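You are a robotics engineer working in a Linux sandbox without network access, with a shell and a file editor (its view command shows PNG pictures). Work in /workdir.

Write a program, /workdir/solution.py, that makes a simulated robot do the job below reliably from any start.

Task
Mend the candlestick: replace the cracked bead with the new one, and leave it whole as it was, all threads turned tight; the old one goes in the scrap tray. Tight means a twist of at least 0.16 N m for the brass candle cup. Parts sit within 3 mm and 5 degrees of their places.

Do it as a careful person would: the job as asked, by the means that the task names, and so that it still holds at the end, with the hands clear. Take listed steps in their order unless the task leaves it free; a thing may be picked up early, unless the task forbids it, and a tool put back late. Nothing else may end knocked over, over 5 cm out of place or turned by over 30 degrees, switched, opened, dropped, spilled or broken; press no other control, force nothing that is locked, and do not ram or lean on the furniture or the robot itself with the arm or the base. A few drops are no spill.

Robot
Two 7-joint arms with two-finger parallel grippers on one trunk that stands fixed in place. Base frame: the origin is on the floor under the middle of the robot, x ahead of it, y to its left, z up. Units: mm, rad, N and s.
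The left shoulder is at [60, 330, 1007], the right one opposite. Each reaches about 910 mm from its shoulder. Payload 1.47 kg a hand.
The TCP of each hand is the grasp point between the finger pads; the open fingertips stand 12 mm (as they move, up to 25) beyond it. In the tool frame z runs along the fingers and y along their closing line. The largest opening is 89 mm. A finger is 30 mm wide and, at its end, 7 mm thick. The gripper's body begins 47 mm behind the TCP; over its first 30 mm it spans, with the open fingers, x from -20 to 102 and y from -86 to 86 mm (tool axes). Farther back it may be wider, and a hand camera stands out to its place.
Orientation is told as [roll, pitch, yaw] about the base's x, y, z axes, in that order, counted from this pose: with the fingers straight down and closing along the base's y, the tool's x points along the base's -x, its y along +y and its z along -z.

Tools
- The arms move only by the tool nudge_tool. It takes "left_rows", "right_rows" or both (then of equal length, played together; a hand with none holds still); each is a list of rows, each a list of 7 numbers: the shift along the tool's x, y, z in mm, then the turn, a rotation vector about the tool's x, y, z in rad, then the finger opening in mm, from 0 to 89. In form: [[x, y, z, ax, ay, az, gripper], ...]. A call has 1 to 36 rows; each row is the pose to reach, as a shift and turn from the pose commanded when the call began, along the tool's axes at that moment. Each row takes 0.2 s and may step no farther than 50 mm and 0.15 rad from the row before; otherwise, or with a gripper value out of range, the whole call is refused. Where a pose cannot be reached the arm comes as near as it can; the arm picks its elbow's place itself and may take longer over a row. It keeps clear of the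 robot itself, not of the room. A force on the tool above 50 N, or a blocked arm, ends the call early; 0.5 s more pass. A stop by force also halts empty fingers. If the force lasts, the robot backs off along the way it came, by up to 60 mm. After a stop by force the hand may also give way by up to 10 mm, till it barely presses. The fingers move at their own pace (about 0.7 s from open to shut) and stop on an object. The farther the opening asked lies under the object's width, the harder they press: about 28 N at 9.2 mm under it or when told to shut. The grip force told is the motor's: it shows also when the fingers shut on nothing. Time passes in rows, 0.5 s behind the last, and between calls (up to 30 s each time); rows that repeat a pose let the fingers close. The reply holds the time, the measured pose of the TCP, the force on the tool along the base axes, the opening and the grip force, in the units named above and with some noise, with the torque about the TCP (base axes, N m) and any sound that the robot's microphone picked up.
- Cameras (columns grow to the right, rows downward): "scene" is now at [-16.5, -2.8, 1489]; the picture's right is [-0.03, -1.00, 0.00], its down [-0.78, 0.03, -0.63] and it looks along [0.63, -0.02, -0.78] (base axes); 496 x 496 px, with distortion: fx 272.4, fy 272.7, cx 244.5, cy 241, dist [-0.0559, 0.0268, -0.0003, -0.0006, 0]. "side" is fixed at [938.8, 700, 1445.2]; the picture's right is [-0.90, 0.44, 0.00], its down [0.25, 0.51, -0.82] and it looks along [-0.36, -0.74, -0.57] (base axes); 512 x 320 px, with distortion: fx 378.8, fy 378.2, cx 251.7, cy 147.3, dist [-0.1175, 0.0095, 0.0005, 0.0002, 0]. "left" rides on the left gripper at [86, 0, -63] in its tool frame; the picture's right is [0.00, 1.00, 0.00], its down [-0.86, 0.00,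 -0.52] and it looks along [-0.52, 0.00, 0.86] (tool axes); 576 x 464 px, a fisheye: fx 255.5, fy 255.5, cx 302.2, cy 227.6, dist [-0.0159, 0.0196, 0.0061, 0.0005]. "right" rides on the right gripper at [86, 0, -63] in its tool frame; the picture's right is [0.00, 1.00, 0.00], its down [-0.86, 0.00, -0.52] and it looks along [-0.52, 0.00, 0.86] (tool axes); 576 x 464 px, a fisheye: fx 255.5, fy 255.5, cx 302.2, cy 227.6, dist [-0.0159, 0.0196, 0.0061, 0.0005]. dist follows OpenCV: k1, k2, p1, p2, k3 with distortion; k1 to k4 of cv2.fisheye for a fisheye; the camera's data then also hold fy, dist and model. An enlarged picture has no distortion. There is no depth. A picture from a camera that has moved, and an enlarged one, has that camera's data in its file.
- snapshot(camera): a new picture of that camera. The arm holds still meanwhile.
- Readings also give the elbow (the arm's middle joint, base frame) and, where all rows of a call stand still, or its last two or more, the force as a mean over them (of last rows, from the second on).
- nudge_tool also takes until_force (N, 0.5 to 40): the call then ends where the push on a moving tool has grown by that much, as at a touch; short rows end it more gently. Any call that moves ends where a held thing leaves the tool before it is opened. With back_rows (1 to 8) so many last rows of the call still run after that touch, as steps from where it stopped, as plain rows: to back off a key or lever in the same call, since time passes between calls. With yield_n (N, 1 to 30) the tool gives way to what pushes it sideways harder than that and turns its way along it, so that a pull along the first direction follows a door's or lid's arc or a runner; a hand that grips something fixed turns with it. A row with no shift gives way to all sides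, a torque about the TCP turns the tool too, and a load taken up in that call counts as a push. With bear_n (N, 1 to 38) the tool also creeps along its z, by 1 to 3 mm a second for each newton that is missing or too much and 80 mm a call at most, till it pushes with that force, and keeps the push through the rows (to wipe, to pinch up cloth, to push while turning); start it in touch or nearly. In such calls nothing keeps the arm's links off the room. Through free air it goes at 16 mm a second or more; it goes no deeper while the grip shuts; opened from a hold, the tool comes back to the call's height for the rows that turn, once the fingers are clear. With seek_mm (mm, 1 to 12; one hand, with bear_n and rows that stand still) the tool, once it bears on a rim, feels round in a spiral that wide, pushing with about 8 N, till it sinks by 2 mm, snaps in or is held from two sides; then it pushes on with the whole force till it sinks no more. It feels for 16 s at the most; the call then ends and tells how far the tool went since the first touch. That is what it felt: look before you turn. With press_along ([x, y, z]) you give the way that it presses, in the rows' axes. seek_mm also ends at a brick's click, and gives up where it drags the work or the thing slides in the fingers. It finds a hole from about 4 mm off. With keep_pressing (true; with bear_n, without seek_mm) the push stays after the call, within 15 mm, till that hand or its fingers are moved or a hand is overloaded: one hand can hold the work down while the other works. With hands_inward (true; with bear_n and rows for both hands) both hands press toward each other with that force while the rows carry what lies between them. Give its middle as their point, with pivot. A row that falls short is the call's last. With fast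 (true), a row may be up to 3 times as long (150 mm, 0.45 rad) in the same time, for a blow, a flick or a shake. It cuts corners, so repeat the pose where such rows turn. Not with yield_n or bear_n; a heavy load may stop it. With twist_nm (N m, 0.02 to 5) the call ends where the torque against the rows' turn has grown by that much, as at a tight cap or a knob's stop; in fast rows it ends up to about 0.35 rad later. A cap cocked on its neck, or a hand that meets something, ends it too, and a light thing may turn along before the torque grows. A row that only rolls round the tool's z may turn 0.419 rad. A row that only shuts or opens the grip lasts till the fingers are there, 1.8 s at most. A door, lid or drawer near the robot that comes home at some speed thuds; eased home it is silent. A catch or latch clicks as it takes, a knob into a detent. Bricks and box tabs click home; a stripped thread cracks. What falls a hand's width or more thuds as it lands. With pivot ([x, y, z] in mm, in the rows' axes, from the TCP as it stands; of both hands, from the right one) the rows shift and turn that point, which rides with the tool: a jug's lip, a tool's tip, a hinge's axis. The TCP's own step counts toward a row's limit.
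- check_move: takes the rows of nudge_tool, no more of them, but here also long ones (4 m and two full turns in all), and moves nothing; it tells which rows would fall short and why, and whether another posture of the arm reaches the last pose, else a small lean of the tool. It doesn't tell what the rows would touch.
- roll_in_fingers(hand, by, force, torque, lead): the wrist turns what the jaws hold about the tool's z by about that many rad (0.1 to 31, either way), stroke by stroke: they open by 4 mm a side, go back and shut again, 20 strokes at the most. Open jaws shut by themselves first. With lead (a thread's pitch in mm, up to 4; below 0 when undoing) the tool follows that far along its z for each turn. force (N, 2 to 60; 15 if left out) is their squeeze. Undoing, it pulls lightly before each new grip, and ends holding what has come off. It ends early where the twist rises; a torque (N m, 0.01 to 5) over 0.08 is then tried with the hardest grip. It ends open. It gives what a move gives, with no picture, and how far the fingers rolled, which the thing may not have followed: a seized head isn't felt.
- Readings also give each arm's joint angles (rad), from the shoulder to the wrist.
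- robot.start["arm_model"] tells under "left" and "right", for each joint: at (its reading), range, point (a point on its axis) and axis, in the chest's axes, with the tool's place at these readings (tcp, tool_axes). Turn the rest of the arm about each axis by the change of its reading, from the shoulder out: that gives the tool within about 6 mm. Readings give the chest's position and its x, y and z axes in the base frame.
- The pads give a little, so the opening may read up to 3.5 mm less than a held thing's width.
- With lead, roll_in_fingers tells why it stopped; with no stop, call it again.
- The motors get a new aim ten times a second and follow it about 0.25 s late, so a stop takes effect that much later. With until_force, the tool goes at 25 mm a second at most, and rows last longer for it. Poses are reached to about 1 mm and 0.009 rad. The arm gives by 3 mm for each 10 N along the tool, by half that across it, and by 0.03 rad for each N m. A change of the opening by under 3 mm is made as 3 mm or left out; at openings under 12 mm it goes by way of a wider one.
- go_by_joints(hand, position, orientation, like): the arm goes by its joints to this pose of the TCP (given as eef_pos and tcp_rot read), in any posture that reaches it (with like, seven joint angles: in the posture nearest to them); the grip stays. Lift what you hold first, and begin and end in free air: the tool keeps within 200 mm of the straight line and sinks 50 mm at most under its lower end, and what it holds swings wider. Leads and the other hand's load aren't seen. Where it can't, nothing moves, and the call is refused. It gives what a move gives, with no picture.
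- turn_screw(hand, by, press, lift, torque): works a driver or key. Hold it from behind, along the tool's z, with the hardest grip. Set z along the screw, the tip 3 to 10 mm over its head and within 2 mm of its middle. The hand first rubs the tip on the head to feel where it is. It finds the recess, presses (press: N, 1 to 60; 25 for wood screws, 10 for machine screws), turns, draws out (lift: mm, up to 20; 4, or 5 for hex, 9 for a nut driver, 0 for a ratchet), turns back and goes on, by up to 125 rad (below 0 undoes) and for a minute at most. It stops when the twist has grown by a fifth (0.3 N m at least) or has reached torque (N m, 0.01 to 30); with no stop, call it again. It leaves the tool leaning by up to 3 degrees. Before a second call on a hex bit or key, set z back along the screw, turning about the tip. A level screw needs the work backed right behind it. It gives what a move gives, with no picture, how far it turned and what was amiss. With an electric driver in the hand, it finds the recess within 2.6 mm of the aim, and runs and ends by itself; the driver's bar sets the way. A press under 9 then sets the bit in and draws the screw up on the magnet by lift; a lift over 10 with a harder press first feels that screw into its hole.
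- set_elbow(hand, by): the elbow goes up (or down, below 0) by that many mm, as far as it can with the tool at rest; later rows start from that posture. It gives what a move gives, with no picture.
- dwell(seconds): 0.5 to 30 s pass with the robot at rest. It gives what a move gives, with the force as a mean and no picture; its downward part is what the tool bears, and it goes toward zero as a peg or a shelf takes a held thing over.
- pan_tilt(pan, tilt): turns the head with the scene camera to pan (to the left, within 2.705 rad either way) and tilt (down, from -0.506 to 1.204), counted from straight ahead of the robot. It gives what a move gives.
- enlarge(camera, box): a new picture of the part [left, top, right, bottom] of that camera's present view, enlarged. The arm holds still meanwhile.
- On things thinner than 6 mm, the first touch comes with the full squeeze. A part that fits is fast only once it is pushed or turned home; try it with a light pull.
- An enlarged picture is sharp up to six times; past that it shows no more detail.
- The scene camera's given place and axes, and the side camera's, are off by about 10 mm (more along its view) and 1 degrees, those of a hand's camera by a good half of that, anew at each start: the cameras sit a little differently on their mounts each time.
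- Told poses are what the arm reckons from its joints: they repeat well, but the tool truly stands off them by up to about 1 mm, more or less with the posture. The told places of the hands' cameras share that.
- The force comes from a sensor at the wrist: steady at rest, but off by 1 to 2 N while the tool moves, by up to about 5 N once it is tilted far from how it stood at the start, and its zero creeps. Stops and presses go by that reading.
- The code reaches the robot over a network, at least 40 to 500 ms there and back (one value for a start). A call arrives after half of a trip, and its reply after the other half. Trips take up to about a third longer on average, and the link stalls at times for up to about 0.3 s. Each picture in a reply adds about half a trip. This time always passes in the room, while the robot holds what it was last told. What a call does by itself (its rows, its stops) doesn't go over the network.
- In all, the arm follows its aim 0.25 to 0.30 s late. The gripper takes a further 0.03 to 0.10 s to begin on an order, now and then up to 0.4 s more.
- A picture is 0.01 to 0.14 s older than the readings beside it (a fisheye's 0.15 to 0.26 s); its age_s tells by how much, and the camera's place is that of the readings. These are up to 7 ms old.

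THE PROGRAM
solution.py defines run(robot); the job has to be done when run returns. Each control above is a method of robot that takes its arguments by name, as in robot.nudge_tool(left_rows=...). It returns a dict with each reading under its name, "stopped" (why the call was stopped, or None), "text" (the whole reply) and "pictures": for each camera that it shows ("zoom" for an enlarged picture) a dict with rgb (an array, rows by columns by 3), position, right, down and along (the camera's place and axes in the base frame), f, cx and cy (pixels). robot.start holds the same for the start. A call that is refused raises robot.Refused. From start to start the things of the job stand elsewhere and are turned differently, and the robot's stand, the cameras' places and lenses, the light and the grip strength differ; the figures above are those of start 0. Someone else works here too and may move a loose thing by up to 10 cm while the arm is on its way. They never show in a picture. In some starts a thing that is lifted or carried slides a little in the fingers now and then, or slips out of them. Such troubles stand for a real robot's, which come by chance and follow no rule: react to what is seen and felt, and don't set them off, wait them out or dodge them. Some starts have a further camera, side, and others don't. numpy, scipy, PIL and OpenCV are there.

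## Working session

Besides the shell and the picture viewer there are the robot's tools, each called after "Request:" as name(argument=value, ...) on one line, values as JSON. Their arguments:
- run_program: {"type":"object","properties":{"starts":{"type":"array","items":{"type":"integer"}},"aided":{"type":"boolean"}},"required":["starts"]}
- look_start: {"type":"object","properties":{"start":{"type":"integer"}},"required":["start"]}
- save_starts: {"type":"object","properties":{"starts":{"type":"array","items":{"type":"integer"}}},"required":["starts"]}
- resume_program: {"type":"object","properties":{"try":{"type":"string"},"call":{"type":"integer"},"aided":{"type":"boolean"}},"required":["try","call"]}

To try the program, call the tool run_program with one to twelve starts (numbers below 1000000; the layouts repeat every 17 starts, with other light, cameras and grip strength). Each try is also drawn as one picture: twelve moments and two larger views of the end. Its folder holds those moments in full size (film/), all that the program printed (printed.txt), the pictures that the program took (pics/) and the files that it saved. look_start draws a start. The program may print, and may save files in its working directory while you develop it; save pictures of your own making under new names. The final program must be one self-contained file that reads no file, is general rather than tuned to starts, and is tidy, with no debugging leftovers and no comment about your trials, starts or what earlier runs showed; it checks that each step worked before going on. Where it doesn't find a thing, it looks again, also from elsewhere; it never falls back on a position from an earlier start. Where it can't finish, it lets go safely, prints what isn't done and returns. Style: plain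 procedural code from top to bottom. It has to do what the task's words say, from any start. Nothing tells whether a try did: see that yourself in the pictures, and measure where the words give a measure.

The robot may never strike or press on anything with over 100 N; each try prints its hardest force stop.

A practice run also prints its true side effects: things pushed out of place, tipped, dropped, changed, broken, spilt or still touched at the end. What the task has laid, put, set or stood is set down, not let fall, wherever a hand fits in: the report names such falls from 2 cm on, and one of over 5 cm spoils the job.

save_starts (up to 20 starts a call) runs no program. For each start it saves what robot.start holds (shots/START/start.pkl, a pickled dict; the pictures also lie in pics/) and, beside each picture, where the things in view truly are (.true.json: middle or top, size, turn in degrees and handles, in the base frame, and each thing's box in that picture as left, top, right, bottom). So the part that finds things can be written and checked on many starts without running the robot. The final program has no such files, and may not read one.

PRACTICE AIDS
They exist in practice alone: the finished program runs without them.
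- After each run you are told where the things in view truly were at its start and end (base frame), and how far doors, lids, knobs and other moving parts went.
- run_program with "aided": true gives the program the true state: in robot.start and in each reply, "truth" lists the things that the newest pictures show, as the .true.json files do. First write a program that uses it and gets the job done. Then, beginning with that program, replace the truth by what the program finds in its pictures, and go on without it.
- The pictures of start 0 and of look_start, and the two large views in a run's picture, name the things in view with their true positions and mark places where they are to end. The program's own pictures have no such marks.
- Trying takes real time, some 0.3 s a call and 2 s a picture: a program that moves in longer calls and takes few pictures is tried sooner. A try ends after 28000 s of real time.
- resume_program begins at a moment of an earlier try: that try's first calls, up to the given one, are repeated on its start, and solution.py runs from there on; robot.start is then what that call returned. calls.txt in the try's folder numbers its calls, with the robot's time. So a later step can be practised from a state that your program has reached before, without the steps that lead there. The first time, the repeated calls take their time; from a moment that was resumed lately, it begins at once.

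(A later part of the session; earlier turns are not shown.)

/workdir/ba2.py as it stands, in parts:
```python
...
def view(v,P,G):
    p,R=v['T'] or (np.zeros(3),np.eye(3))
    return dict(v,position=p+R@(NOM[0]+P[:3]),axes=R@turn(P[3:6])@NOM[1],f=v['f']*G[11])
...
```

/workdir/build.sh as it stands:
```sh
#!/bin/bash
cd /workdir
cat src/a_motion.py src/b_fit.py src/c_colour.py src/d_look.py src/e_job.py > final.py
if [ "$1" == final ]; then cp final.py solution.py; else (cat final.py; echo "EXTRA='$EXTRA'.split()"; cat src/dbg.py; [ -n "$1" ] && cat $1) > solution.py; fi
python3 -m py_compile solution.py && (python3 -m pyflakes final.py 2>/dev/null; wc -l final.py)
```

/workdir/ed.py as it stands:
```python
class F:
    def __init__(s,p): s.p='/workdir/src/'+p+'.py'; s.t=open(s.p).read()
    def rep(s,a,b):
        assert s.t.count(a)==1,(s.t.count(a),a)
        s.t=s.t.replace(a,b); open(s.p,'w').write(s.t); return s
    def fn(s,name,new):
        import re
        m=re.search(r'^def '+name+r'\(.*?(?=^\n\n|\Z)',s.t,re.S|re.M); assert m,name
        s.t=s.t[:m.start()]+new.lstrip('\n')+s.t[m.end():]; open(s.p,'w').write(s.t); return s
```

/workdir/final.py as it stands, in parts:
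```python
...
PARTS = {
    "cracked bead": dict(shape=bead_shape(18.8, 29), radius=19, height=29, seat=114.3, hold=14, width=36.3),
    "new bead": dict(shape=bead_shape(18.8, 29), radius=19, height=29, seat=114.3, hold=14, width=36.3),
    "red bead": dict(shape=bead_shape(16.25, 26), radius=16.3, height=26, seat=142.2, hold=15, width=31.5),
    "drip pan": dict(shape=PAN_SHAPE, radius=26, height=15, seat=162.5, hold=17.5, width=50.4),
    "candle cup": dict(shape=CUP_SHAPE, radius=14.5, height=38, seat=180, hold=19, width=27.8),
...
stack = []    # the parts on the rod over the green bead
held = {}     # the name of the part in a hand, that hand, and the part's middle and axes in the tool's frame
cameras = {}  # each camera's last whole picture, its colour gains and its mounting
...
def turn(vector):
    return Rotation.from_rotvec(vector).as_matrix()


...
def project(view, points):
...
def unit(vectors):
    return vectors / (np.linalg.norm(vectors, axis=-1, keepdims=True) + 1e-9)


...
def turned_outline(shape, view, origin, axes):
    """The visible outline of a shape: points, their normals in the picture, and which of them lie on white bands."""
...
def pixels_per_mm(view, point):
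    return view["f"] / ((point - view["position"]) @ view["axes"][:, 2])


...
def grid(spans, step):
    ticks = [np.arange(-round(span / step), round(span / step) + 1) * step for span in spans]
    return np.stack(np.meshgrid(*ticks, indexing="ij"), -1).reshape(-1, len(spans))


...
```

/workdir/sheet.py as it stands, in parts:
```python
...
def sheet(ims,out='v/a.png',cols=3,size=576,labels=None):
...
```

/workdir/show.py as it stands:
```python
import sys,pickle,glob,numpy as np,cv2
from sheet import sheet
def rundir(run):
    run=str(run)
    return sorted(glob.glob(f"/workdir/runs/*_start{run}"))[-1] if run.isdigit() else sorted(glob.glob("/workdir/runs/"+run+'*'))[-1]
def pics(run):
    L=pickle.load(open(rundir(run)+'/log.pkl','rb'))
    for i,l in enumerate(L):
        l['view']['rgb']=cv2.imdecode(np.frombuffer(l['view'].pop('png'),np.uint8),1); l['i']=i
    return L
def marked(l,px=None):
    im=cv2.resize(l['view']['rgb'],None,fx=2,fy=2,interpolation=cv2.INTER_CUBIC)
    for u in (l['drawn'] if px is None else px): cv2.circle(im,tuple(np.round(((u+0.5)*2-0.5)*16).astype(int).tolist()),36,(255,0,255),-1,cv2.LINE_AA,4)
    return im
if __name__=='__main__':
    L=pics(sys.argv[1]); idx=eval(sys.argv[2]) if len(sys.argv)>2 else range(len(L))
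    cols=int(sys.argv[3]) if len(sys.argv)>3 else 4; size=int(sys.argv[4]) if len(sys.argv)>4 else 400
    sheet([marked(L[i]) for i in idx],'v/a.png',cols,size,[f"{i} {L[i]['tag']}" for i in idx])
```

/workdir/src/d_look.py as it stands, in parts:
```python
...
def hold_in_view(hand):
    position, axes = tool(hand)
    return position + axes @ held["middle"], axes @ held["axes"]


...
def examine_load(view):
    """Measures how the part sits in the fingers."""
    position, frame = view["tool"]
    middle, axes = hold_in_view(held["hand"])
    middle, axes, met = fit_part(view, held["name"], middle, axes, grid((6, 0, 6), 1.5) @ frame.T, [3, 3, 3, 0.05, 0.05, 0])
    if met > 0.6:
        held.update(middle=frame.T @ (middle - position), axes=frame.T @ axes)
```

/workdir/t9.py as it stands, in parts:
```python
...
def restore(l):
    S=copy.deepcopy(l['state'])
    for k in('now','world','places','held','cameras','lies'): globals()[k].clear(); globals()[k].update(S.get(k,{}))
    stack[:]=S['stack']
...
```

View /workdir/runs/026_start5/film.png

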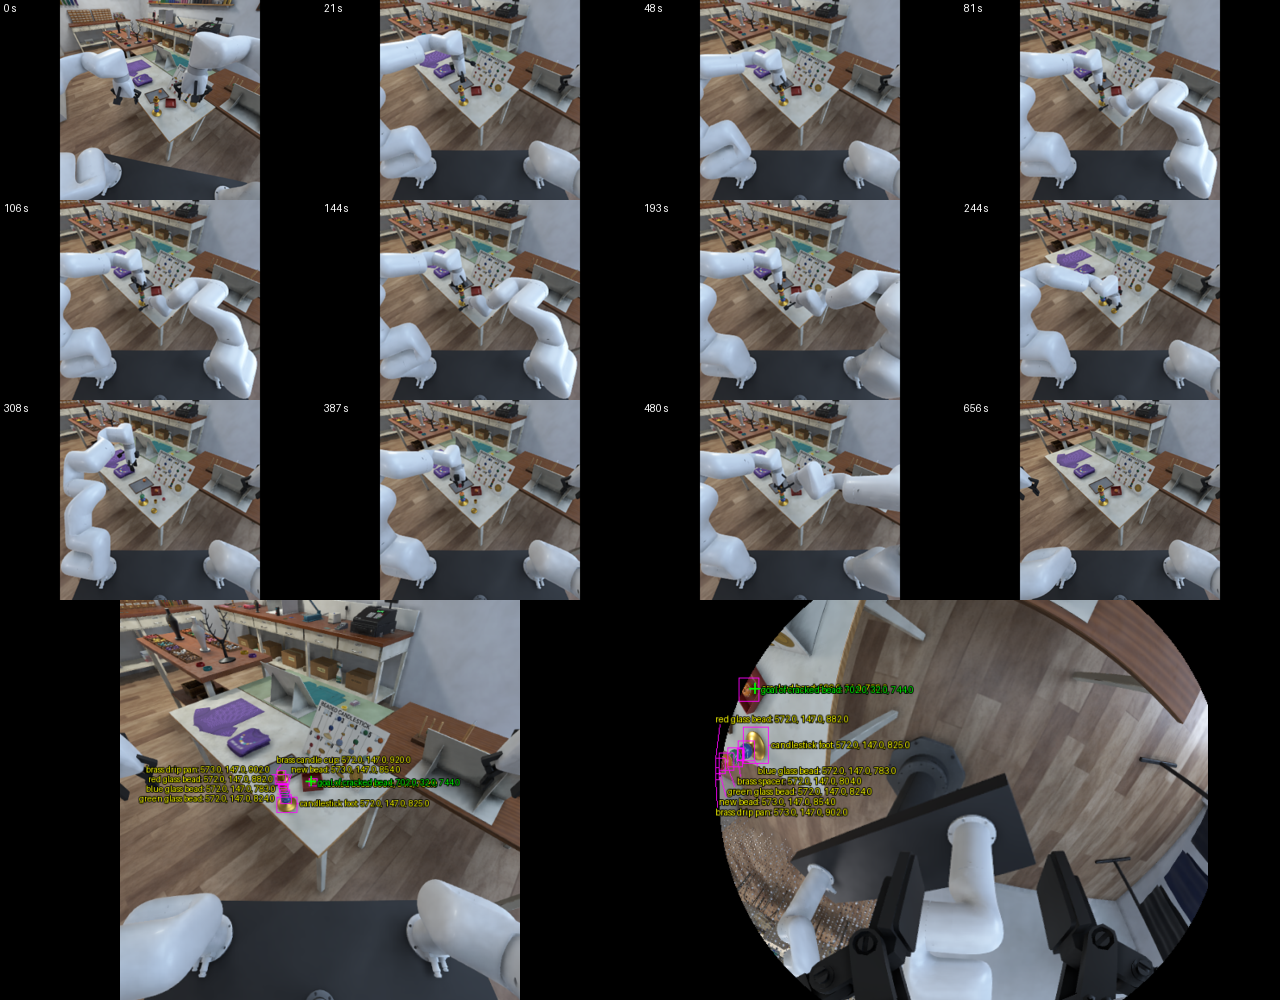

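```bash
cd /workdir && export OMP_NUM_THREADS=1 && grep -n "pic \|> put_on\|> pick_up\|fit_mount" runs/026_start6/log.txt | cut -c1-110 | sed -n 1,200p | grep -n "" | sed -n '1,20p;28,50p' | cut -d: -f3-; python3 - <<'EOF'
import re
T=open('/workdir/runs/026_start6/log.txt').read()
i=T.index('> pick_up'); print(re.sub(r' q \[[^\]]*\]','',T[i:i+6500]))
EOF
```

```text
   pic 0 #4 scene survey
   pic 1 #5 scene survey
   pic 2 #10 right survey>locate>calibrate
     fit fit_mount [2] [ 2.37 -0.79 -9.32] [0.01 0.01] 0.97
   pic 3 #11 right survey>locate
   pic 4 #14 right survey>locate
   pic 5 #16 right survey>locate
   pic 6 #18 right survey
   pic 7 #20 right survey
   pic 8 #22 right survey
     fit fit_mount [2, 6, 7, 8] [-0.05  0.11 -0.27] [ 0.41 -0.34] 0.93
     fit fit_mount [2, 6, 7, 8] [-0.03  0.04  0.03] [ 0.03 -0.03] 0.92
     fit fit_mount [2, 6, 7, 8] [-0.    0.03  0.04] [ 0.   -0.01] 0.93
   pic 9 #24 right grip_on_rod>see_stick
   pic 10 #81 right lay_down
   pic 11 #86 right lay_down>see_part
   pic 12 #88 right grip_on_rod>see_stick
   pic 13 #95 right lay_down
   pic 14 #100 right lay_down>see_part
   pic 15 #102 right grip_on_rod>see_stick
     fit fit_mount [22] [-2.65  5.11 -0.04] [-0.08  0.13] 0.95
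   pic 23 #139 left locate
 > pick_up ['new bead'] #139
   pic 24 #144 right pick_up>see_part
 > put_on_rod [] #148
   pic 25 #150 right put_on_rod>see_stick
   pic 26 #159 right put_on_rod>see_stick
   pic 27 #168 right put_on_rod>see_stick
   pic 28 #173 right put_on_rod>see_stick
   pic 29 #182 right put_on_rod>see_stick
   pic 30 #187 right put_on_rod>see_stick
   pic 31 #192 right put_on_rod>see_stick
   pic 32 #198 right put_on_rod>see_stick
   pic 33 #209 right see_stick
 > pick_up ['red bead'] #209
   pic 34 #211 right pick_up>see_part
 > put_on_rod [] #215
   pic 35 #217 right put_on_rod>see_stick
   pic 36 #229 right see_stick
 > pick_up ['drip pan'] #229
   pic 37 #231 right pick_up>see_part
 > put_on_rod [] #235
   pic 38 #237 right put_on_rod>see_stick
> pick_up ['new bead'] #139
    #140 nudge l t317.7 [474.0, 217.5, 1039.5] [-0.002, -0.003, -1.807] F [0.6, -0.5, 0.1] T [0.07, 0.09, 0.0] w 59.8 g 0.0  
    #141 nudge l t320.9 [330.0, 449.8, 1130.5] [0.001, 0.005, -2.744] F [0.8, -0.4, 0.0] T [0.05, 0.11, 0.0] w 59.8 g 0.1  
     check every row is in reach
     plan ('right', array([469.73, 211.49, 768.18,  -0.28,   0.  ,   0.  ]))
    #142 nudge r t326.6 [453.8, 185.3, 1037.0] [0.005, 0.004, 2.862] F [0.5, -0.5, -0.7] T [0.08, 0.08, -0.01] w 59.5 g 0.0  
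    #143 nudge r t329.4 [469.1, 211.4, 828.3] [-0.002, -0.005, 2.861] F [0.4, -0.6, -0.4] T [0.11, 0.08, -0.01] w 59.5 g 0.0  
   pic 24 #144 right pick_up>see_part
     blob 24 new bead [[471.0, 214.0, 740.0]] 0.99
     fit fit_part [24] [471.5  213.22 760.17] [-1.34  0.12] 1.0
     fit fit_part [24] [476.4  211.93 767.47] [-1.28  0.1 ] 0.1
     fit fit_part [24] [467.65 214.44 753.59] [-0.52  0.12] 0.74
     part new bead True [471.5  213.22 745.24] [-0.02  0.    1.  ]
     check every row is in reach
     plan ('right', array([471.5 , 213.22, 774.17,  -0.28,   0.  ,   0.  ]))
    #145 nudge r t331.0 [471.4, 212.6, 808.7] [0.0, 0.002, 2.862] F [0.6, -0.3, -0.2] T [0.05, 0.1, -0.01] w 53.5 g 0.0  
    #146 nudge r t333.8 [471.0, 213.8, 774.8] [0.0, 0.0, 2.871] F [0.4, -0.7, -0.3] T [0.11, 0.08, -0.01] w 53.5 g 0.1 {'until_force': 5} 
    #147 nudge r t335.5 [471.1, 213.8, 775.0] [0.0, 0.002, 2.871] F [0.6, -0.5, -0.5] T [0.1, 0.1, -0.01] w 37.1 g 27.7  
    #148 nudge r t336.9 [471.5, 213.4, 809.1] [0.002, 0.0, 2.862] F [0.8, -0.3, -1.1] T [0.05, 0.12, -0.01] w 37.1 g 27.8  
 > put_on_rod [] #148
    #149 nudge r t342.9 [511.9, -74.5, 965.2] [0.002, -0.024, 2.857] F [0.8, 0.1, -0.7] T [-0.01, 0.15, -0.01] w 37.1 g 27.5  
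   pic 25 #150 right put_on_rod>see_stick
     fit fit_stick [25] [512.06 -74.37 739.68] [ 0.02 -0.03] 0.85
     fit fit_stick [25] [512.09 -74.35 739.68] [ 0.09 -0.05] 0.84
     fit fit_part [25] [508.47 -72.71 946.61] [-0.61 -1.96] 0.8
     fit fit_part [25] [514.25 -74.48 951.61] [-0.93 -0.96] 0.68
     fit fit_part [25] [501.88 -70.68 941.14] [ 0.72 -1.35] 0.58
     load new bead [-3.35 -0.8  18.68] [-1.41  2.16] None
    #151 nudge r t344.6 [515.8, -76.7, 948.9] [0.002, -0.024, 2.857] F [0.6, -0.2, -1.2] T [0.03, 0.11, -0.01] w 37.1 g 28.2  
    #152 nudge r t345.8 [515.6, -75.7, 949.2] [0.002, -0.024, 2.857] F [0.6, -0.1, -0.7] T [0.03, 0.1, -0.02] w 37.1 g 27.8  
    #153 nudge r t347.0 [515.6, -76.7, 948.7] [-0.007, -0.028, 2.857] F [0.6, -0.3, -0.9] T [0.05, 0.11, -0.02] w 37.1 g 28.1  
    #154 nudge r t348.2 [516.2, -75.9, 948.6] [0.002, -0.025, 2.857] F [0.6, -0.4, -1.0] T [0.07, 0.12, -0.01] w 37.1 g 27.7  
    #155 nudge r t349.4 [516.3, -77.2, 948.4] [0.002, -0.025, 2.857] F [0.7, -0.2, -0.9] T [0.04, 0.13, -0.01] w 37.1 g 28.1  
    #156 nudge r t351.6 [516.7, -76.1, 940.3] [0.002, -0.025, 2.857] F [0.5, -0.3, 0.0] T [0.04, 0.13, -0.01] w 37.1 g 27.9 {'until_force': 6} ["stopped in row 8 (right hand): the force on the tool changed by as much as was asked; the commanded pose now lies on the row's line, as far along as the tool got"]
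  > lift_off_rod [] #156
    #157 nudge r t354.6 [515.9, -76.6, 969.5] [0.002, -0.025, 2.857] F [0.8, -0.2, -0.9] T [0.05, 0.14, -0.01] w 37.1 g 28.2  
    #158 nudge r t356.0 [515.9, -76.6, 969.6] [0.002, -0.025, 2.857] F [0.9, -0.3, -1.1] T [0.04, 0.15, -0.02] w 37.1 g 27.7  
   pic 26 #159 right put_on_rod>see_stick
     fit fit_stick [26] [511.69 -74.58 739.68] [ 0.15 -0.03] 0.83
     fit fit_stick [26] [511.63 -74.56 739.68] [ 0.18 -0.05] 0.83
     fit fit_part [26] [511.4  -74.24 950.33] [ 0.19 -2.37] 0.79
     fit fit_part [26] [518.17 -76.28 955.94] [-0.81 -1.89] 0.65
     fit fit_part [26] [504.98 -72.42 944.85] [ 0.86 -2.25] 0.51
     load new bead [-4.5  -1.04 19.39] [-0.59  2.33] None
    #160 nudge r t357.7 [516.1, -76.8, 950.3] [-0.005, -0.005, 2.857] F [0.9, -0.3, -0.7] T [0.05, 0.15, -0.01] w 37.1 g 28.0  
    #161 nudge r t358.9 [516.9, -76.7, 949.2] [-0.002, -0.014, 2.857] F [0.8, -0.3, -0.8] T [0.04, 0.14, -0.02] w 37.1 g 27.7  
    #162 nudge r t360.1 [515.5, -77.4, 949.1] [0.005, -0.01, 2.857] F [0.8, -0.3, -1.0] T [0.05, 0.14, -0.01] w 37.1 g 27.9  
    #163 nudge r t361.3 [516.8, -76.9, 949.8] [-0.005, -0.006, 2.857] F [0.6, -0.5, -0.8] T [0.08, 0.1, -0.03] w 37.1 g 28.1  
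    #164 nudge r t362.5 [516.3, -77.2, 949.3] [-0.004, -0.014, 2.857] F [0.6, -0.5, -1.0] T [0.08, 0.11, -0.02] w 37.1 g 28.1  
    #165 nudge r t364.8 [517.2, -76.5, 940.5] [-0.002, -0.014, 2.857] F [0.6, -0.4, -0.1] T [0.07, 0.13, -0.02] w 37.1 g 28.0 {'until_force': 6} ["stopped in row 8 (right hand): the force on the tool changed by as much as was asked; the commanded pose now lies on the row's line, as far along as the tool got"]
  > lift_off_rod [] #165
    #166 nudge r t367.6 [516.2, -77.3, 970.4] [-0.004, -0.014, 2.857] F [0.5, -0.2, -1.2] T [0.04, 0.1, -0.02] w 37.1 g 28.1  
    #167 nudge r t369.0 [516.2, -77.2, 970.2] [0.005, -0.011, 2.857] F [0.7, -0.3, -1.4] T [0.04, 0.12, -0.03] w 37.1 g 28.0  
   pic 27 #168 right put_on_rod>see_stick
     fit fit_stick [27] [511.9  -74.46 739.68] [ 0.11 -0.11] 0.83
     fit fit_stick [27] [511.86 -74.39 739.68] [ 0.12 -0.14] 0.79
     fit fit_part [27] [511.83 -74.9  950.79] [-0.3  -1.98] 0.81
     fit fit_part [27] [518.03 -76.96 956.02] [-1.54 -1.25] 0.74
     fit fit_part [27] [505.25 -72.99 945.06] [ 0.43 -2.01] 0.47
     load new bead [-4.62 -1.07 19.45] [-0.36  2.27] None
    #169 nudge r 
```

```bash
cd /workdir && export OMP_NUM_THREADS=1 && cat > t11.py <<'EOF'
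import sys
A=sys.argv[1:]; sys.argv=[sys.argv[0],""]
exec(open('t9.py').read())
L=pics(A[0]); ims=[]
for i in eval(A[1]):
    l=L[i]; v=l['view']; restore(l); examine_load(v); m,ax=hold_in_view(held['hand'])
    px=project(v,turned_outline(PARTS[held['name']]['shape'],v,m,ax)[0]); c=project(v,m)*2; r=int(np.ptp(px,axis=0).max()*1.5)
    print(i,held['middle'],METS[-1],v['rgb'].shape,pixels_per_mm(v,m))
    for im in (marked(l,[]),marked(l,px)):
        ims.append(cv2.resize(cv2.getRectSubPix(im,(2*r,2*r),tuple(map(float,c))),(700,700)))
sheet(ims,'v/a.png',2,700)
EOF
python3 t11.py 026_start6 "[25]"
```

```text
25 [-3.27 -0.75 18.62] 0.8157894736842105 (576, 576, 3) 3.9741632014185213
```

View /workdir/v/a.png

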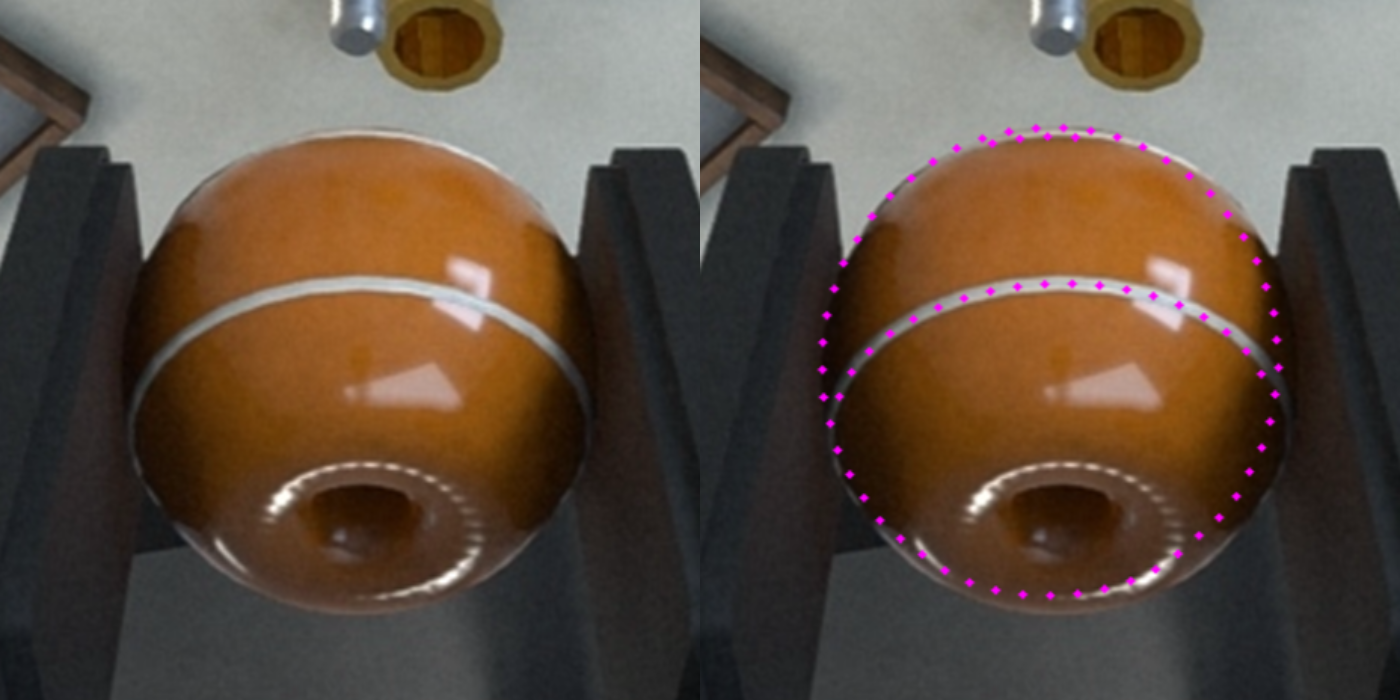

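```bash
cd /workdir && export OMP_NUM_THREADS=1 && cp final.py final_a.py && cat > p1.py <<'EOF'
from ed import F
F('d_look').fn('examine_load','''def examine_load(view):
    """Measures how the part sits in the fingers, which keep it midway between them."""
    place, facing = cameras[held["hand"]]["mount"]
    middle, axes, met = fit_part(dict(view, position=place, axes=facing), held["name"], held["middle"], held["axes"],
                                 grid((6, 0, 6), 1.5), [3, 0, 3, 0.05, 0.05, 0])
    if met > 0.6:
        held.update(middle=middle, axes=axes)
''')
F('d_look').rep('''    sight = unit(middle - view["position"])
''','''    sight = unit(middle - view["position"]) * np.sign(spread[:3])
''')
EOF
python3 p1.py; ./build.sh; cat > t12.py <<'EOF'
import sys
from show import *
src=open(sys.argv[1]).read()
for a in sys.argv[2].split(';;'):
    if a: o,n=a.split('=>'); assert o in src,o; src=src.replace(o,n)
exec(src)
np.set_printoptions(suppress=True,linewidth=200,precision=2)
import copy
def restore(l):
    S=copy.deepcopy(l['state'])
    for k in('now','world','places','held','cameras','lies'): globals()[k].clear(); globals()[k].update(S.get(k,{}))
    stack[:]=S['stack']
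_fp=fit_part; METS=[]
def fit_part(*a,**k):
    r=_fp(*a,**k); METS.append(r[2]); return r
for run in sys.argv[3:]:
    seen={}
    for l in pics(run):
        v=l['view']; restore(l); R=[]; rng=np.random.default_rng(0)
        if held and 'put_on_rod' in l['tag']:
            n=held['name']; seen[n]=seen.get(n,0)+1
            if seen[n]>2: continue
            hold=PARTS[n]['hold']
            for k in range(4):
                restore(l); held['middle']=np.array([0,0,hold])+rng.uniform(-3,3,3)*[1,0,1]; held['axes']=turn(rng.normal(0,.03,3)*[0,1,0])@np.diag([1.,-1,-1]); examine_load(v)
                R.append([*(held['middle']-[0,0,hold]),*np.degrees(held['axes'][:2,2]),METS[-1]])
            R=np.array(R,float); print(run[-8:],l['i'],n[:4],np.median(R,0),'rng',np.ptp(R,axis=0)[[0,2,5]],flush=True)
EOF
R="026_start6 026_start2 026_start5 026_start7 025_start3 025_start9"; (python3 t12.py final_a.py "" $R > o1.txt & python3 t12.py final.py "" $R > o2.txt; wait); paste o1.txt <(cut -d' ' -f4- o2.txt) | tr -s ' '
```

```text
1330 final.py
6_start6 25 new [-0.49 -0.07 1.39 0.38 0.46 0.95] rng [0.11 0.04 0.04]	 [-0.37 -0. 1.33 0.25 0.26 0.95] rng [0.06 0.03 0. ]
6_start6 26 new [-0.35 -0.03 1.29 0.31 0.37 0.95] rng [1.7 2.07 0.14]	 [-0.29 -0. 1.26 0.27 0.27 0.94] rng [0.56 0.24 0.05]
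6_start6 35 red [ 1.61 0.04 -0.91 1.1 -0.01 0.97] rng [0.23 0.11 0. ]	 [ 1.64 0. -0.94 1.14 0.14 0.97] rng [0.13 0.08 0. ]
6_start6 38 drip [-0.39 -0.06 0.42 0.43 -0.02 0.87] rng [0.29 0.3 0.02]	[ 0. -0. 0.04 0.09 -0.27 0.85] rng [0.11 0.11 0.01]
6_start6 41 cand [-0.58 0.08 -0.02 0.04 -0.01 0.9 ] rng [0.04 0.02 0. ]	[-0.55 0. -0.03 0.03 0.21 0.92] rng [0.11 0.05 0. ]
6_start2 23 new [-1.56 -0.12 1.26 -0.2 0.42 0.99] rng [0.03 0.02 0. ]	 [-1.35 -0. 1.11 -0.34 0.08 0.99] rng [0.09 0.04 0. ]
6_start2 26 red [ 0.33 0.04 -0.45 1.58 -0.28 1. ] rng [0.05 0.03 0. ]	 [ 0.21 0. -0.35 1.66 -0.17 1. ] rng [0.06 0.04 0. ]
6_start2 33 drip [ 0.38 0.03 0.15 -0.05 0.29 0.93] rng [0. 0. 0.]	[ 0.37 0. 0.16 -0.04 0.33 0.93] rng [0. 0. 0.]
6_start2 34 drip [ 0.36 0.03 0.18 -0.07 0.24 0.94] rng [0. 0. 0.]	[ 0.34 0. 0.19 -0.05 0.27 0.93] rng [0. 0. 0.]
6_start2 37 cand [ 0.63 -0.04 -0.41 -0.36 0. 0.93] rng [0.01 0. 0. ]	[ 0.68 -0. -0.45 -0.4 -0.14 0.93] rng [0.01 0.01 0. ]
6_start5 26 new [ 0.08 0.15 -0.85 -0.61 -0.11 0.99] rng [0.04 0.06 0. ]	 [-0.14 0. -0.62 -0.6 0.29 1. ] rng [0.11 0.06 0.01]
6_start5 29 red [ 1.51 0.13 -0.8 -0.07 -0.22 0.97] rng [0.02 0.02 0. ]	 [ 1.37 0. -0.62 -0.07 0.24 0.97] rng [0.01 0.01 0. ]
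6_start5 32 drip [ 0.64 0.1 0.14 -0.02 -0.02 0.89] rng [0. 0. 0.]	[0.56 0. 0.22 0.04 0.07 0.88] rng [0.01 0.01 0. ]
6_start5 38 cand [ 0.73 0.03 -0.83 -0.02 0.3 0.9 ] rng [0.01 0. 0. ]	[ 0.72 0. -0.83 -0.01 0.4 0.9 ] rng [0.04 0.03 0. ]
6_start7 26 new [-1.33 0.03 1.19 0.09 -0.06 0.99] rng [0.17 0.14 0. ]	 [-1.32 0. 1.18 0.08 0.04 0.99] rng [0.14 0.11 0. ]
6_start7 29 red [ 1.4 0.02 -0.46 0.5 -0.11 1. ] rng [0.04 0.03 0. ]	 [ 1.41 0. -0.45 0.47 -0.03 1. ] rng [0.02 0.01 0. ]
6_start7 32 drip [ 0.42 0.01 -0.07 -0.02 -0.41 0.89] rng [0.09 0.13 0.06]	[ 0.45 0. -0.12 -0.02 -0.43 0.87] rng [0.08 0.4 0.05]
6_start7 35 cand [ 0.42 -0.13 0.1 0.05 0.14 0.81] rng [0.03 0.02 0. ]	[ 0.37 -0. 0.13 0.08 -0.13 0.81] rng [0.12 0.07 0. ]
5_start3 24 new [-0.23 0.06 0.85 -0.71 0.21 0.95] rng [0.04 0.03 0. ]	 [-0.28 0. 0.86 -0.61 0.37 0.96] rng [0.05 0.04 0.01]
5_start3 31 red [-0.23 0.02 -0.1 1.23 0.46 1. ] rng [0.08 0.06 0. ]	 [-0.23 0. -0.1 1.22 0.52 1. ] rng [0.06 0.04 0. ]
5_start3 34 drip [-0.01 0.01 -0.58 0.21 0.28 0.92] rng [0. 0. 0.]	[-0.02 0. -0.57 0.22 0.29 0.91] rng [0. 0. 0.]
5_start3 37 cand [ 0.57 0.12 -0.26 0.09 -0.53 0.88] rng [0.02 0.01 0. ]	[ 0.63 0. -0.31 0.06 -0.24 0.88] rng [0.08 0.06 0. ]
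5_start9 27 new [-0.48 -0.05 0.16 -0.48 -0.33 1. ] rng [0.39 0.44 0. ]	 [-0.3 -0. -0.08 -0.4 -0.49 1. ] rng [0.04 0.05 0.01]
5_start9 30 red [ 0.82 0.06 -1.78 0.77 -0.19 0.99] rng [0.01 0.01 0. ]	 [ 0.8 0. -1.76 0.81 0.1 0.99] rng [0.12 0.1 0. ]
5_start9 33 drip [ 0.31 0.02 -0.32 0.15 -0.04 0.86] rng [0. 0.01 0.01]	[ 0.33 0. -0.34 0.14 -0.03 0.86] rng [0.01 0.01 0. ]
5_start9 36 cand [-0.45 -0.11 0.29 -0. 0.09 0.86] rng [0.01 0. 0. ]	[-0.52 -0. 0.36 -0.04 -0.13 0.85] rng [0. 0. 0.]
```

```bash
cd /workdir && export OMP_NUM_THREADS=1 && sed -i 's/restore(l); examine_load(v)/restore(l); held["middle"][1]=0; examine_load(v)/' t11.py && python3 t11.py 026_start6 "[25,26,27]"; python3 - <<'EOF'
import re
T=open('/workdir/runs/026_start2/log.txt').read()
i=T.index("> pick_up ['drip pan']"); i=T.index('> put_on_rod',i); j=T.index("> pick_up ['candle",i)
print('\n'.join(l[:170] for l in re.sub(r' q \[[^\]]*\]| T \[[^\]]*\]','',T[i:j]).split('\n') if 'fit_part' not in l))
i=T.index("> pick_up ['red bead']"); j=T.index("> put_on_rod",i)
print('\n'.join(l[:170] for l in re.sub(r' q \[[^\]]*\]| T \[[^\]]*\]','',T[i:j]).split('\n') if 'fit_part' not in l))
EOF
```

```text
25 [-0.41  0.   16.  ] 0.9113924050632911 (576, 576, 3) 4.117865644874078
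26 [-0.4  -0.   15.89] 0.9506172839506173 (576, 576, 3) 4.2707615790289015
27 [-0.46 -0.   15.45] 0.9240506329113924 (576, 576, 3) 4.356122095212565
> put_on_rod [] #191
    #192 nudge r t419.8 [466.6, -27.1, 963.2] [-0.005, -0.007, 1.899] F [0.0, 0.0, -0.9] w 51.7 g 27.7  
   pic 33 #193 right put_on_rod>see_stick
     fit fit_stick [33] [467.21 -28.15 739.96] [0.2 0.1] 0.69
     fit fit_stick [33] [467.13 -28.2  739.96] [0.2  0.08] 0.57
     load drip pan [ 0.4   0.04 17.66] [-0.06  0.31] None
    #194 nudge r t421.5 [467.7, -27.6, 940.6] [-0.003, 0.002, 1.899] F [0.0, -0.1, -0.7] w 51.7 g 28.1  
    #195 nudge r t423.4 [467.9, -27.5, 933.9] [-0.003, 0.002, 1.899] F [-0.4, 0.0, -0.9] w 51.7 g 27.2 {'until_force': 6} ["stopped in row 7 (right hand): the force on th
  > lift_off_rod [] #195
    #196 nudge r t426.2 [467.7, -27.5, 962.0] [-0.003, 0.002, 1.899] F [-0.1, 0.0, -1.1] w 51.7 g 27.3  
    #197 nudge r t427.6 [468.1, -27.5, 962.7] [0.005, -0.002, 1.899] F [-0.1, 0.1, -1.0] w 51.7 g 27.7  
   pic 34 #198 right put_on_rod>see_stick
     fit fit_stick [34] [467.75 -28.1  739.96] [-0.01 -0.03] 0.72
     fit fit_stick [34] [467.67 -28.06 739.96] [-0.05 -0.01] 0.65
     load drip pan [ 0.39  0.03 17.66] [-0.12  0.28] None
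    #199 nudge r t429.3 [467.0, -28.5, 940.8] [-0.002, 0.004, 1.899] F [0.0, 0.0, -0.7] w 51.7 g 27.1  
    #200 nudge r t430.6 [468.0, -27.1, 941.5] [-0.003, -0.005, 1.899] F [0.1, 0.0, -0.9] w 51.7 g 28.1  
    #201 nudge r t431.8 [466.7, -27.6, 940.8] [0.007, 0.0, 1.899] F [-0.1, -0.1, -0.8] w 51.7 g 27.6  
    #202 nudge r t433.0 [468.2, -28.1, 941.0] [-0.003, -0.005, 1.899] F [-0.1, 0.0, -1.0] w 51.7 g 27.7  
    #203 nudge r t434.2 [466.9, -27.5, 940.7] [-0.003, -0.005, 1.899] F [-0.1, -0.1, -0.9] w 51.7 g 27.6  
    #204 nudge r t436.6 [467.2, -27.7, 923.9] [-0.003, -0.005, 1.899] F [0.1, -0.1, -0.9] w 51.7 g 28.1 {'until_force': 6} 
    #205 nudge r t437.4 [467.7, -27.7, 924.7] [-0.002, 0.003, 1.899] F [0.1, 0.0, -0.9] w 51.7 g 27.2 {'until_force': 6} 
    #206 nudge r t438.7 [467.9, -27.7, 920.2] [0.0, 0.002, 1.899] F [-0.1, -0.1, 0.0] w 51.7 g 27.2 {'until_force': 3} ["stopped in row 4 (right hand): the force on the t
    #207 nudge r t439.7 [467.9, -27.7, 920.1] [0.0, 0.003, 1.899] F [0.0, 0.0, -0.2] w 67.6 g 0.0  
    #208 nudge r t441.6 [467.0, -28.5, 972.4] [0.0, 0.002, 1.899] F [-0.1, -0.1, -0.4] w 67.6 g 0.1  
    #209 nudge r t443.1 [467.9, -28.1, 972.4] [0.002, -0.004, 1.899] F [0.0, -0.1, -0.2] w 59.6 g 0.0  
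   pic 35 #210 right see_stick
     fit fit_stick [35] [469.12 -29.53 739.96] [-0.06  0.17] 0.88
     fit fit_stick [35] [469.1  -29.53 739.96] [-0.06  0.06] 0.82
     height drip pan 0.1385323472533173
 
> pick_up ['red bead'] #154
     check every row is in reach
     plan ('right', array([347.7 ,  17.46, 768.22,   1.18,   0.  ,   0.  ]))
    #155 nudge r t354.4 [347.6, 18.2, 827.8] [0.002, 0.003, -1.962] F [-0.3, 0.0, -0.3] w 60.1 g 0.0  
   pic 25 #156 right pick_up>see_part
     blob 25 red bead [[346.0, 13.0, 740.0]] 1.0
     part red bead True [348.01  17.37 739.71] [-0.    0.02  1.  ]
     check every row is in reach
     plan ('right', array([348.01,  17.37, 767.97,   1.18,   0.  ,   0.  ]))
    #157 nudge r t356.1 [347.9, 17.9, 802.8] [0.002, 0.003, -1.964] F [-0.3, -0.1, -0.2] w 48.9 g 0.0  
    #158 nudge r t358.8 [348.5, 16.9, 768.4] [-0.005, -0.002, -1.964] F [-0.2, -0.1, -0.3] w 48.9 g 0.0 {'until_force': 5} 
    #159 nudge r t360.0 [348.5, 16.8, 768.4] [-0.005, -0.002, -1.964] F [-0.1, -0.1, -0.3] w 31.6 g 27.6  
    #160 nudge r t361.4 [347.5, 17.1, 802.8] [0.003, 0.003, -1.962] F [-0.2, -0.1, -0.7] w 31.6 g 28.5  
 
```

Request:
run_program(starts=[10,11,12,13,14,15,16,8], aided=true)

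```text
start 10: the program ran to its end; ended at 663 s after 286 calls; force stops 0; side effects: none; picture: runs/027_start10/film.png
truly, at the start (base frame, mm): candlestick foot middle [627.0, -62.0, 825.0], turned -109.0 degrees; blue glass bead middle [627.0, -62.0, 783.0], turned -109.0 degrees; green glass bead middle [627.0, -62.0, 824.0], turned -109.0 degrees; new bead middle [789.0, 111.0, 759.0], turned -127.0 degrees; red glass bead middle [627.0, -62.0, 882.0], turned -109.0 degrees; brass drip pan middle [627.0, -62.0, 902.0], turned -109.0 degrees; brass candle cup middle [627.0, -62.0, 920.0], turned -109.0 degrees; cracked bead middle [627.0, -62.0, 854.0], turned -109.0 degrees; scrap tray top [520.0, -209.0, 744.0], turned -135.0 degrees; scrap tray middle [520.0, -209.0, 754.0], turned -135.0 degrees
truly, at the end (base frame, mm): candlestick foot middle [627.0, -63.0, 825.0], turned -110.0 degrees; blue glass bead middle [627.0, -63.0, 783.0], turned -110.0 degrees; brass spacer middle [627.0, -63.0, 804.0], turned -110.0 degrees; green glass bead middle [627.0, -63.0, 824.0], turned -110.0 degrees; new bead middle [626.0, -63.0, 854.0], turned -149.0 degrees; red glass bead middle [626.0, -63.0, 882.0], turned -151.0 degrees; brass drip pan middle [626.0, -63.0, 902.0], turned -122.0 degrees; brass candle cup middle [627.0, -63.0, 920.0], turned 72.0 degrees; cracked bead middle [520.0, -212.0, 758.0], turned -115.0 degrees; scrap tray top [520.0, -209.0, 744.0], turned -135.0 degrees
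Looking again: the new bead has slipped out of the fingers.
The candlestick is mended.

start 11: the program ran to its end; ended at 592 s after 248 calls; force stops 0; side effects: none; picture: runs/027_start11/film.png
truly, at the start (base frame, mm): candlestick foot middle [404.0, -35.0, 825.0], turned -143.0 degrees; blue glass bead middle [404.0, -35.0, 783.0], turned -143.0 degrees; brass spacer middle [404.0, -35.0, 804.0], turned -143.0 degrees; green glass bead middle [404.0, -35.0, 824.0], turned -143.0 degrees; new bead middle [479.0, 226.0, 759.0], turned -107.0 degrees; red glass bead middle [404.0, -35.0, 882.0], turned -143.0 degrees; brass drip pan middle [404.0, -35.0, 902.0], turned -143.0 degrees; brass candle cup middle [404.0, -35.0, 920.0], turned -143.0 degrees; cracked bead middle [404.0, -35.0, 854.0], turned -143.0 degrees; scrap tray top [515.0, -180.0, 744.0], turned -90.0 degrees; repair tray middle [419.0, 217.0, 746.0], turned -107.0 degrees; scrap tray middle [515.0, -180.0, 754.0], turned -90.0 degrees
truly, at the end (base frame, mm): candlestick foot middle [405.0, -35.0, 825.0], turned -143.0 degrees; blue glass bead middle [405.0, -35.0, 783.0], turned -143.0 degrees; brass spacer middle [405.0, -35.0, 804.0], turned -143.0 degrees; green glass bead middle [405.0, -35.0, 824.0], turned -143.0 degrees; new bead middle [405.0, -35.0, 854.0], turned -107.0 degrees; red glass bead middle [405.0, -36.0, 882.0], turned -169.0 degrees; brass drip pan middle [405.0, -35.0, 902.0], turned -137.0 degrees; brass candle cup middle [405.0, -35.0, 920.0], turned 38.0 degrees; cracked bead middle [513.0, -185.0, 758.0], turned -147.0 degrees; scrap tray top [515.0, -180.0, 744.0], turned -90.0 degrees; folded purple t-shirt middle [445.0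, 522.0, 771.0], turned -89.0 degrees; folded purple t-shirt middle [436.0, 525.0, 750.0], turned -91.0 degrees
The candlestick is mended.

start 12: the program ran to its end; ended at 655 s after 284 calls; force stops 0; side effects: none; picture: runs/027_start12/film.png
truly, at the start (base frame, mm): candlestick foot middle [514.0, -60.0, 825.0], turned -156.0 degrees; blue glass bead middle [514.0, -60.0, 783.0], turned -156.0 degrees; brass spacer middle [514.0, -60.0, 804.0], turned -156.0 degrees; green glass bead middle [514.0, -60.0, 824.0], turned -156.0 degrees; new bead middle [740.0, 15.0, 759.0], turned -123.0 degrees; red glass bead middle [514.0, -60.0, 882.0], turned -156.0 degrees; brass drip pan middle [514.0, -60.0, 902.0], turned -156.0 degrees; brass candle cup middle [514.0, -60.0, 920.0], turned -156.0 degrees; cracked bead middle [514.0, -60.0, 854.0], turned -156.0 degrees; scrap tray top [520.0, -279.0, 744.0], turned -135.0 degrees
truly, at the end (base frame, mm): candlestick foot middle [514.0, -60.0, 825.0], turned -157.0 degrees; blue glass bead middle [514.0, -60.0, 783.0], turned -157.0 degrees; brass spacer middle [514.0, -60.0, 804.0], turned -157.0 degrees; green glass bead middle [514.0, -60.0, 824.0], turned -157.0 degrees; new bead middle [515.0, -60.0, 854.0], turned 8.0 degrees; red glass bead middle [514.0, -60.0, 882.0], turned 131.0 degrees; brass drip pan middle [514.0, -60.0, 902.0], turned -167.0 degrees; brass candle cup middle [514.0, -60.0, 920.0], turned 32.0 degrees; cracked bead middle [517.0, -285.0, 758.0], turned -161.0 degrees; scrap tray top [520.0, -279.0, 744.0], turned -135.0 degrees
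Looking again: the new bead has slipped out of the fingers.
The candlestick is mended.

start 13: the program ran to its end; ended at 690 s after 261 calls; force stops 0; side effects: none; picture: runs/027_start13/film.png
truly, at the start (base frame, mm): candlestick foot middle [475.0, -90.0, 825.0], turned -147.0 degrees; blue glass bead middle [475.0, -90.0, 783.0], turned -147.0 degrees; green glass bead middle [475.0, -90.0, 824.0], turned -147.0 degrees; new bead middle [747.0, -29.0, 759.0], turned -126.0 degrees; red glass bead middle [475.0, -90.0, 882.0], turned -147.0 degrees; brass drip pan middle [475.0, -90.0, 902.0], turned -147.0 degrees; brass candle cup middle [475.0, -90.0, 920.0], turned -147.0 degrees; cracked bead middle [475.0, -90.0, 854.0], turned -147.0 degrees; scrap tray top [586.0, -183.0, 744.0], turned -43.0 degrees
truly, at the end (base frame, mm): candlestick foot middle [473.0, -91.0, 825.0], turned -150.0 degrees; blue glass bead middle [473.0, -91.0, 783.0], turned -150.0 degrees; brass spacer middle [473.0, -91.0, 804.0], turned -150.0 degrees; green glass bead middle [473.0, -91.0, 824.0], turned -150.0 degrees; new bead middle [473.0, -90.0, 854.0], turned -152.0 degrees; red glass bead middle [473.0, -90.0, 882.0], turned 172.0 degrees; brass drip pan middle [473.0, -90.0, 902.0], turned 178.0 degrees; brass candle cup middle [473.0, -91.0, 920.0], turned -1.0 degrees; cracked bead middle [588.0, -187.0, 758.0], turned -152.0 degrees; scrap tray top [586.0, -183.0, 744.0], turned -43.0 degrees
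The candlestick is mended.

start 14: the program ran to its end; ended at 653 s after 258 calls; force stops 0; side effects: none; picture: runs/027_start14/film.png
truly, at the start (base frame, mm): candlestick foot middle [422.0, -71.0, 825.0], turned -105.0 degrees; blue glass bead middle [422.0, -71.0, 783.0], turned -105.0 degrees; green glass bead middle [422.0, -71.0, 824.0], turned -105.0 degrees; new bead middle [788.0, 95.0, 759.0], turned -130.0 degrees; red glass bead middle [422.0, -71.0, 882.0], turned -105.0 degrees; brass drip pan middle [422.0, -71.0, 902.0], turned -105.0 degrees; brass candle cup middle [422.0, -71.0, 920.0], turned -105.0 degrees; cracked bead middle [422.0, -71.0, 854.0], turned -105.0 degrees; scrap tray top [520.0, -209.0, 744.0], turned -135.0 degrees; scrap tray middle [520.0, -209.0, 754.0], turned -135.0 degrees
truly, at the end (base frame, mm): candlestick foot middle [422.0, -71.0, 825.0], turned -105.0 degrees; blue glass bead middle [422.0, -71.0, 783.0], turned -105.0 degrees; brass spacer middle [422.0, -71.0, 804.0], turned -105.0 degrees; green glass bead middle [422.0, -71.0, 824.0], turned -105.0 degrees; new bead middle [421.0, -71.0, 854.0], turned -127.0 degrees; red glass bead middle [422.0, -71.0, 882.0], turned -131.0 degrees; brass drip pan middle [422.0, -71.0, 902.0], turned -96.0 degrees; brass candle cup middle [422.0, -71.0, 920.0], turned 42.0 degrees; cracked bead middle [517.0, -212.0, 758.0], turned -109.0 degrees; scrap tray top [520.0, -209.0, 744.0], turned -135.0 degrees
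The candlestick is mended.

start 15: the program ran to its end; ended at 786 s after 285 calls; force stops 0; side effects: none; picture: runs/027_start15/film.png
truly, at the start (base frame, mm): candlestick foot middle [513.0, -14.0, 825.0], turned -167.0 degrees; blue glass bead middle [513.0, -14.0, 783.0], turned -167.0 degrees; brass spacer middle [513.0, -14.0, 804.0], turned -167.0 degrees; green glass bead middle [513.0, -14.0, 824.0], turned -167.0 degrees; new bead middle [778.0, 118.0, 759.0], turned -145.0 degrees; red glass bead middle [513.0, -14.0, 882.0], turned -167.0 degrees; brass drip pan middle [513.0, -14.0, 902.0], turned -167.0 degrees; brass candle cup middle [513.0, -14.0, 920.0], turned -167.0 degrees; cracked bead middle [513.0, -14.0, 854.0], turned -167.0 degrees; scrap tray top [520.0, -209.0, 744.0], turned -135.0 degrees; scrap tray middle [520.0, -209.0, 754.0], turned -135.0 degrees; repair tray middle [726.0, 149.0, 746.0], turned -145.0 degrees
truly, at the end (base frame, mm): candlestick foot middle [513.0, -15.0, 825.0], turned -168.0 degrees; blue glass bead middle [513.0, -15.0, 783.0], turned -168.0 degrees; brass spacer middle [513.0, -15.0, 804.0], turned -168.0 degrees; green glass bead middle [513.0, -15.0, 824.0], turned -168.0 degrees; new bead middle [513.0, -14.0, 854.0], turned -153.0 degrees; red glass bead middle [513.0, -14.0, 882.0], turned 67.0 degrees; brass drip pan middle [513.0, -14.0, 902.0], turned -154.0 degrees; brass candle cup middle [513.0, -15.0, 920.0], turned -7.0 degrees; cracked bead middle [522.0, -215.0, 758.0], turned -172.0 degrees; scrap tray top [520.0, -209.0, 744.0], turned -135.0 degrees
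The candlestick is mended.

start 16: the program ran to its end; ended at 684 s after 283 calls; force stops 0; side effects: none; picture: runs/027_start16/film.png
truly, at the start (base frame, mm): candlestick foot middle [546.0, 35.0, 825.0], turned -109.0 degrees; blue glass bead middle [546.0, 35.0, 783.0], turned -109.0 degrees; green glass bead middle [546.0, 35.0, 824.0], turned -109.0 degrees; new bead middle [782.0, 181.0, 759.0], turned -97.0 degrees; red glass bead middle [546.0, 35.0, 882.0], turned -109.0 degrees; brass drip pan middle [546.0, 35.0, 902.0], turned -109.0 degrees; brass candle cup middle [546.0, 35.0, 920.0], turned -109.0 degrees; cracked bead middle [546.0, 35.0, 854.0], turned -109.0 degrees; scrap tray top [555.0, -173.0, 744.0], turned -135.0 degrees; scrap tray middle [555.0, -173.0, 754.0], turned -135.0 degrees
truly, at the end (base frame, mm): candlestick foot middle [549.0, 33.0, 825.0], turned -114.0 degrees; blue glass bead middle [549.0, 33.0, 783.0], turned -114.0 degrees; brass spacer middle [549.0, 33.0, 804.0], turned -114.0 degrees; green glass bead middle [549.0, 33.0, 824.0], turned -114.0 degrees; new bead middle [548.0, 32.0, 854.0], turned -112.0 degrees; red glass bead middle [549.0, 32.0, 882.0], turned -4.0 degrees; brass drip pan middle [549.0, 32.0, 902.0], turned 138.0 degrees; brass candle cup middle [549.0, 33.0, 920.0], turned 46.0 degrees; cracked bead middle [551.0, -173.0, 758.0], turned -108.0 degrees; scrap tray top [555.0, -173.0, 744.0], turned -135.0 degrees
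The candlestick is mended.

start 8: the program ran to its end; ended at 597 s after 245 calls; force stops 0; side effects: none; picture: runs/027_start8/film.png
truly, at the start (base frame, mm): candlestick foot middle [472.0, -220.0, 825.0], turned -114.0 degrees; blue glass bead middle [472.0, -220.0, 783.0], turned -114.0 degrees; green glass bead middle [472.0, -220.0, 824.0], turned -114.0 degrees; new bead middle [849.0, -13.0, 759.0], turned -134.0 degrees; red glass bead middle [472.0, -219.0, 882.0], turned -114.0 degrees; brass drip pan middle [472.0, -219.0, 902.0], turned -114.0 degrees; brass candle cup middle [472.0, -220.0, 920.0], turned -114.0 degrees; cracked bead middle [472.0, -220.0, 854.0], turned -114.0 degrees; scrap tray top [597.0, -57.0, 744.0], turned -31.0 degrees
truly, at the end (base frame, mm): candlestick foot middle [472.0, -220.0, 825.0], turned -115.0 degrees; blue glass bead middle [473.0, -220.0, 783.0], turned -115.0 degrees; green glass bead middle [473.0, -220.0, 824.0], turned -115.0 degrees; new bead middle [471.0, -220.0, 854.0], turned -21.0 degrees; red glass bead middle [471.0, -221.0, 882.0], turned -119.0 degrees; brass drip pan middle [471.0, -220.0, 902.0], turned -110.0 degrees; brass candle cup middle [472.0, -220.0, 920.0], turned 94.0 degrees; cracked bead middle [596.0, -60.0, 758.0], turned -120.0 degrees; scrap tray top [597.0, -57.0, 744.0], turned -31.0 degrees
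The candlestick is mended.
```

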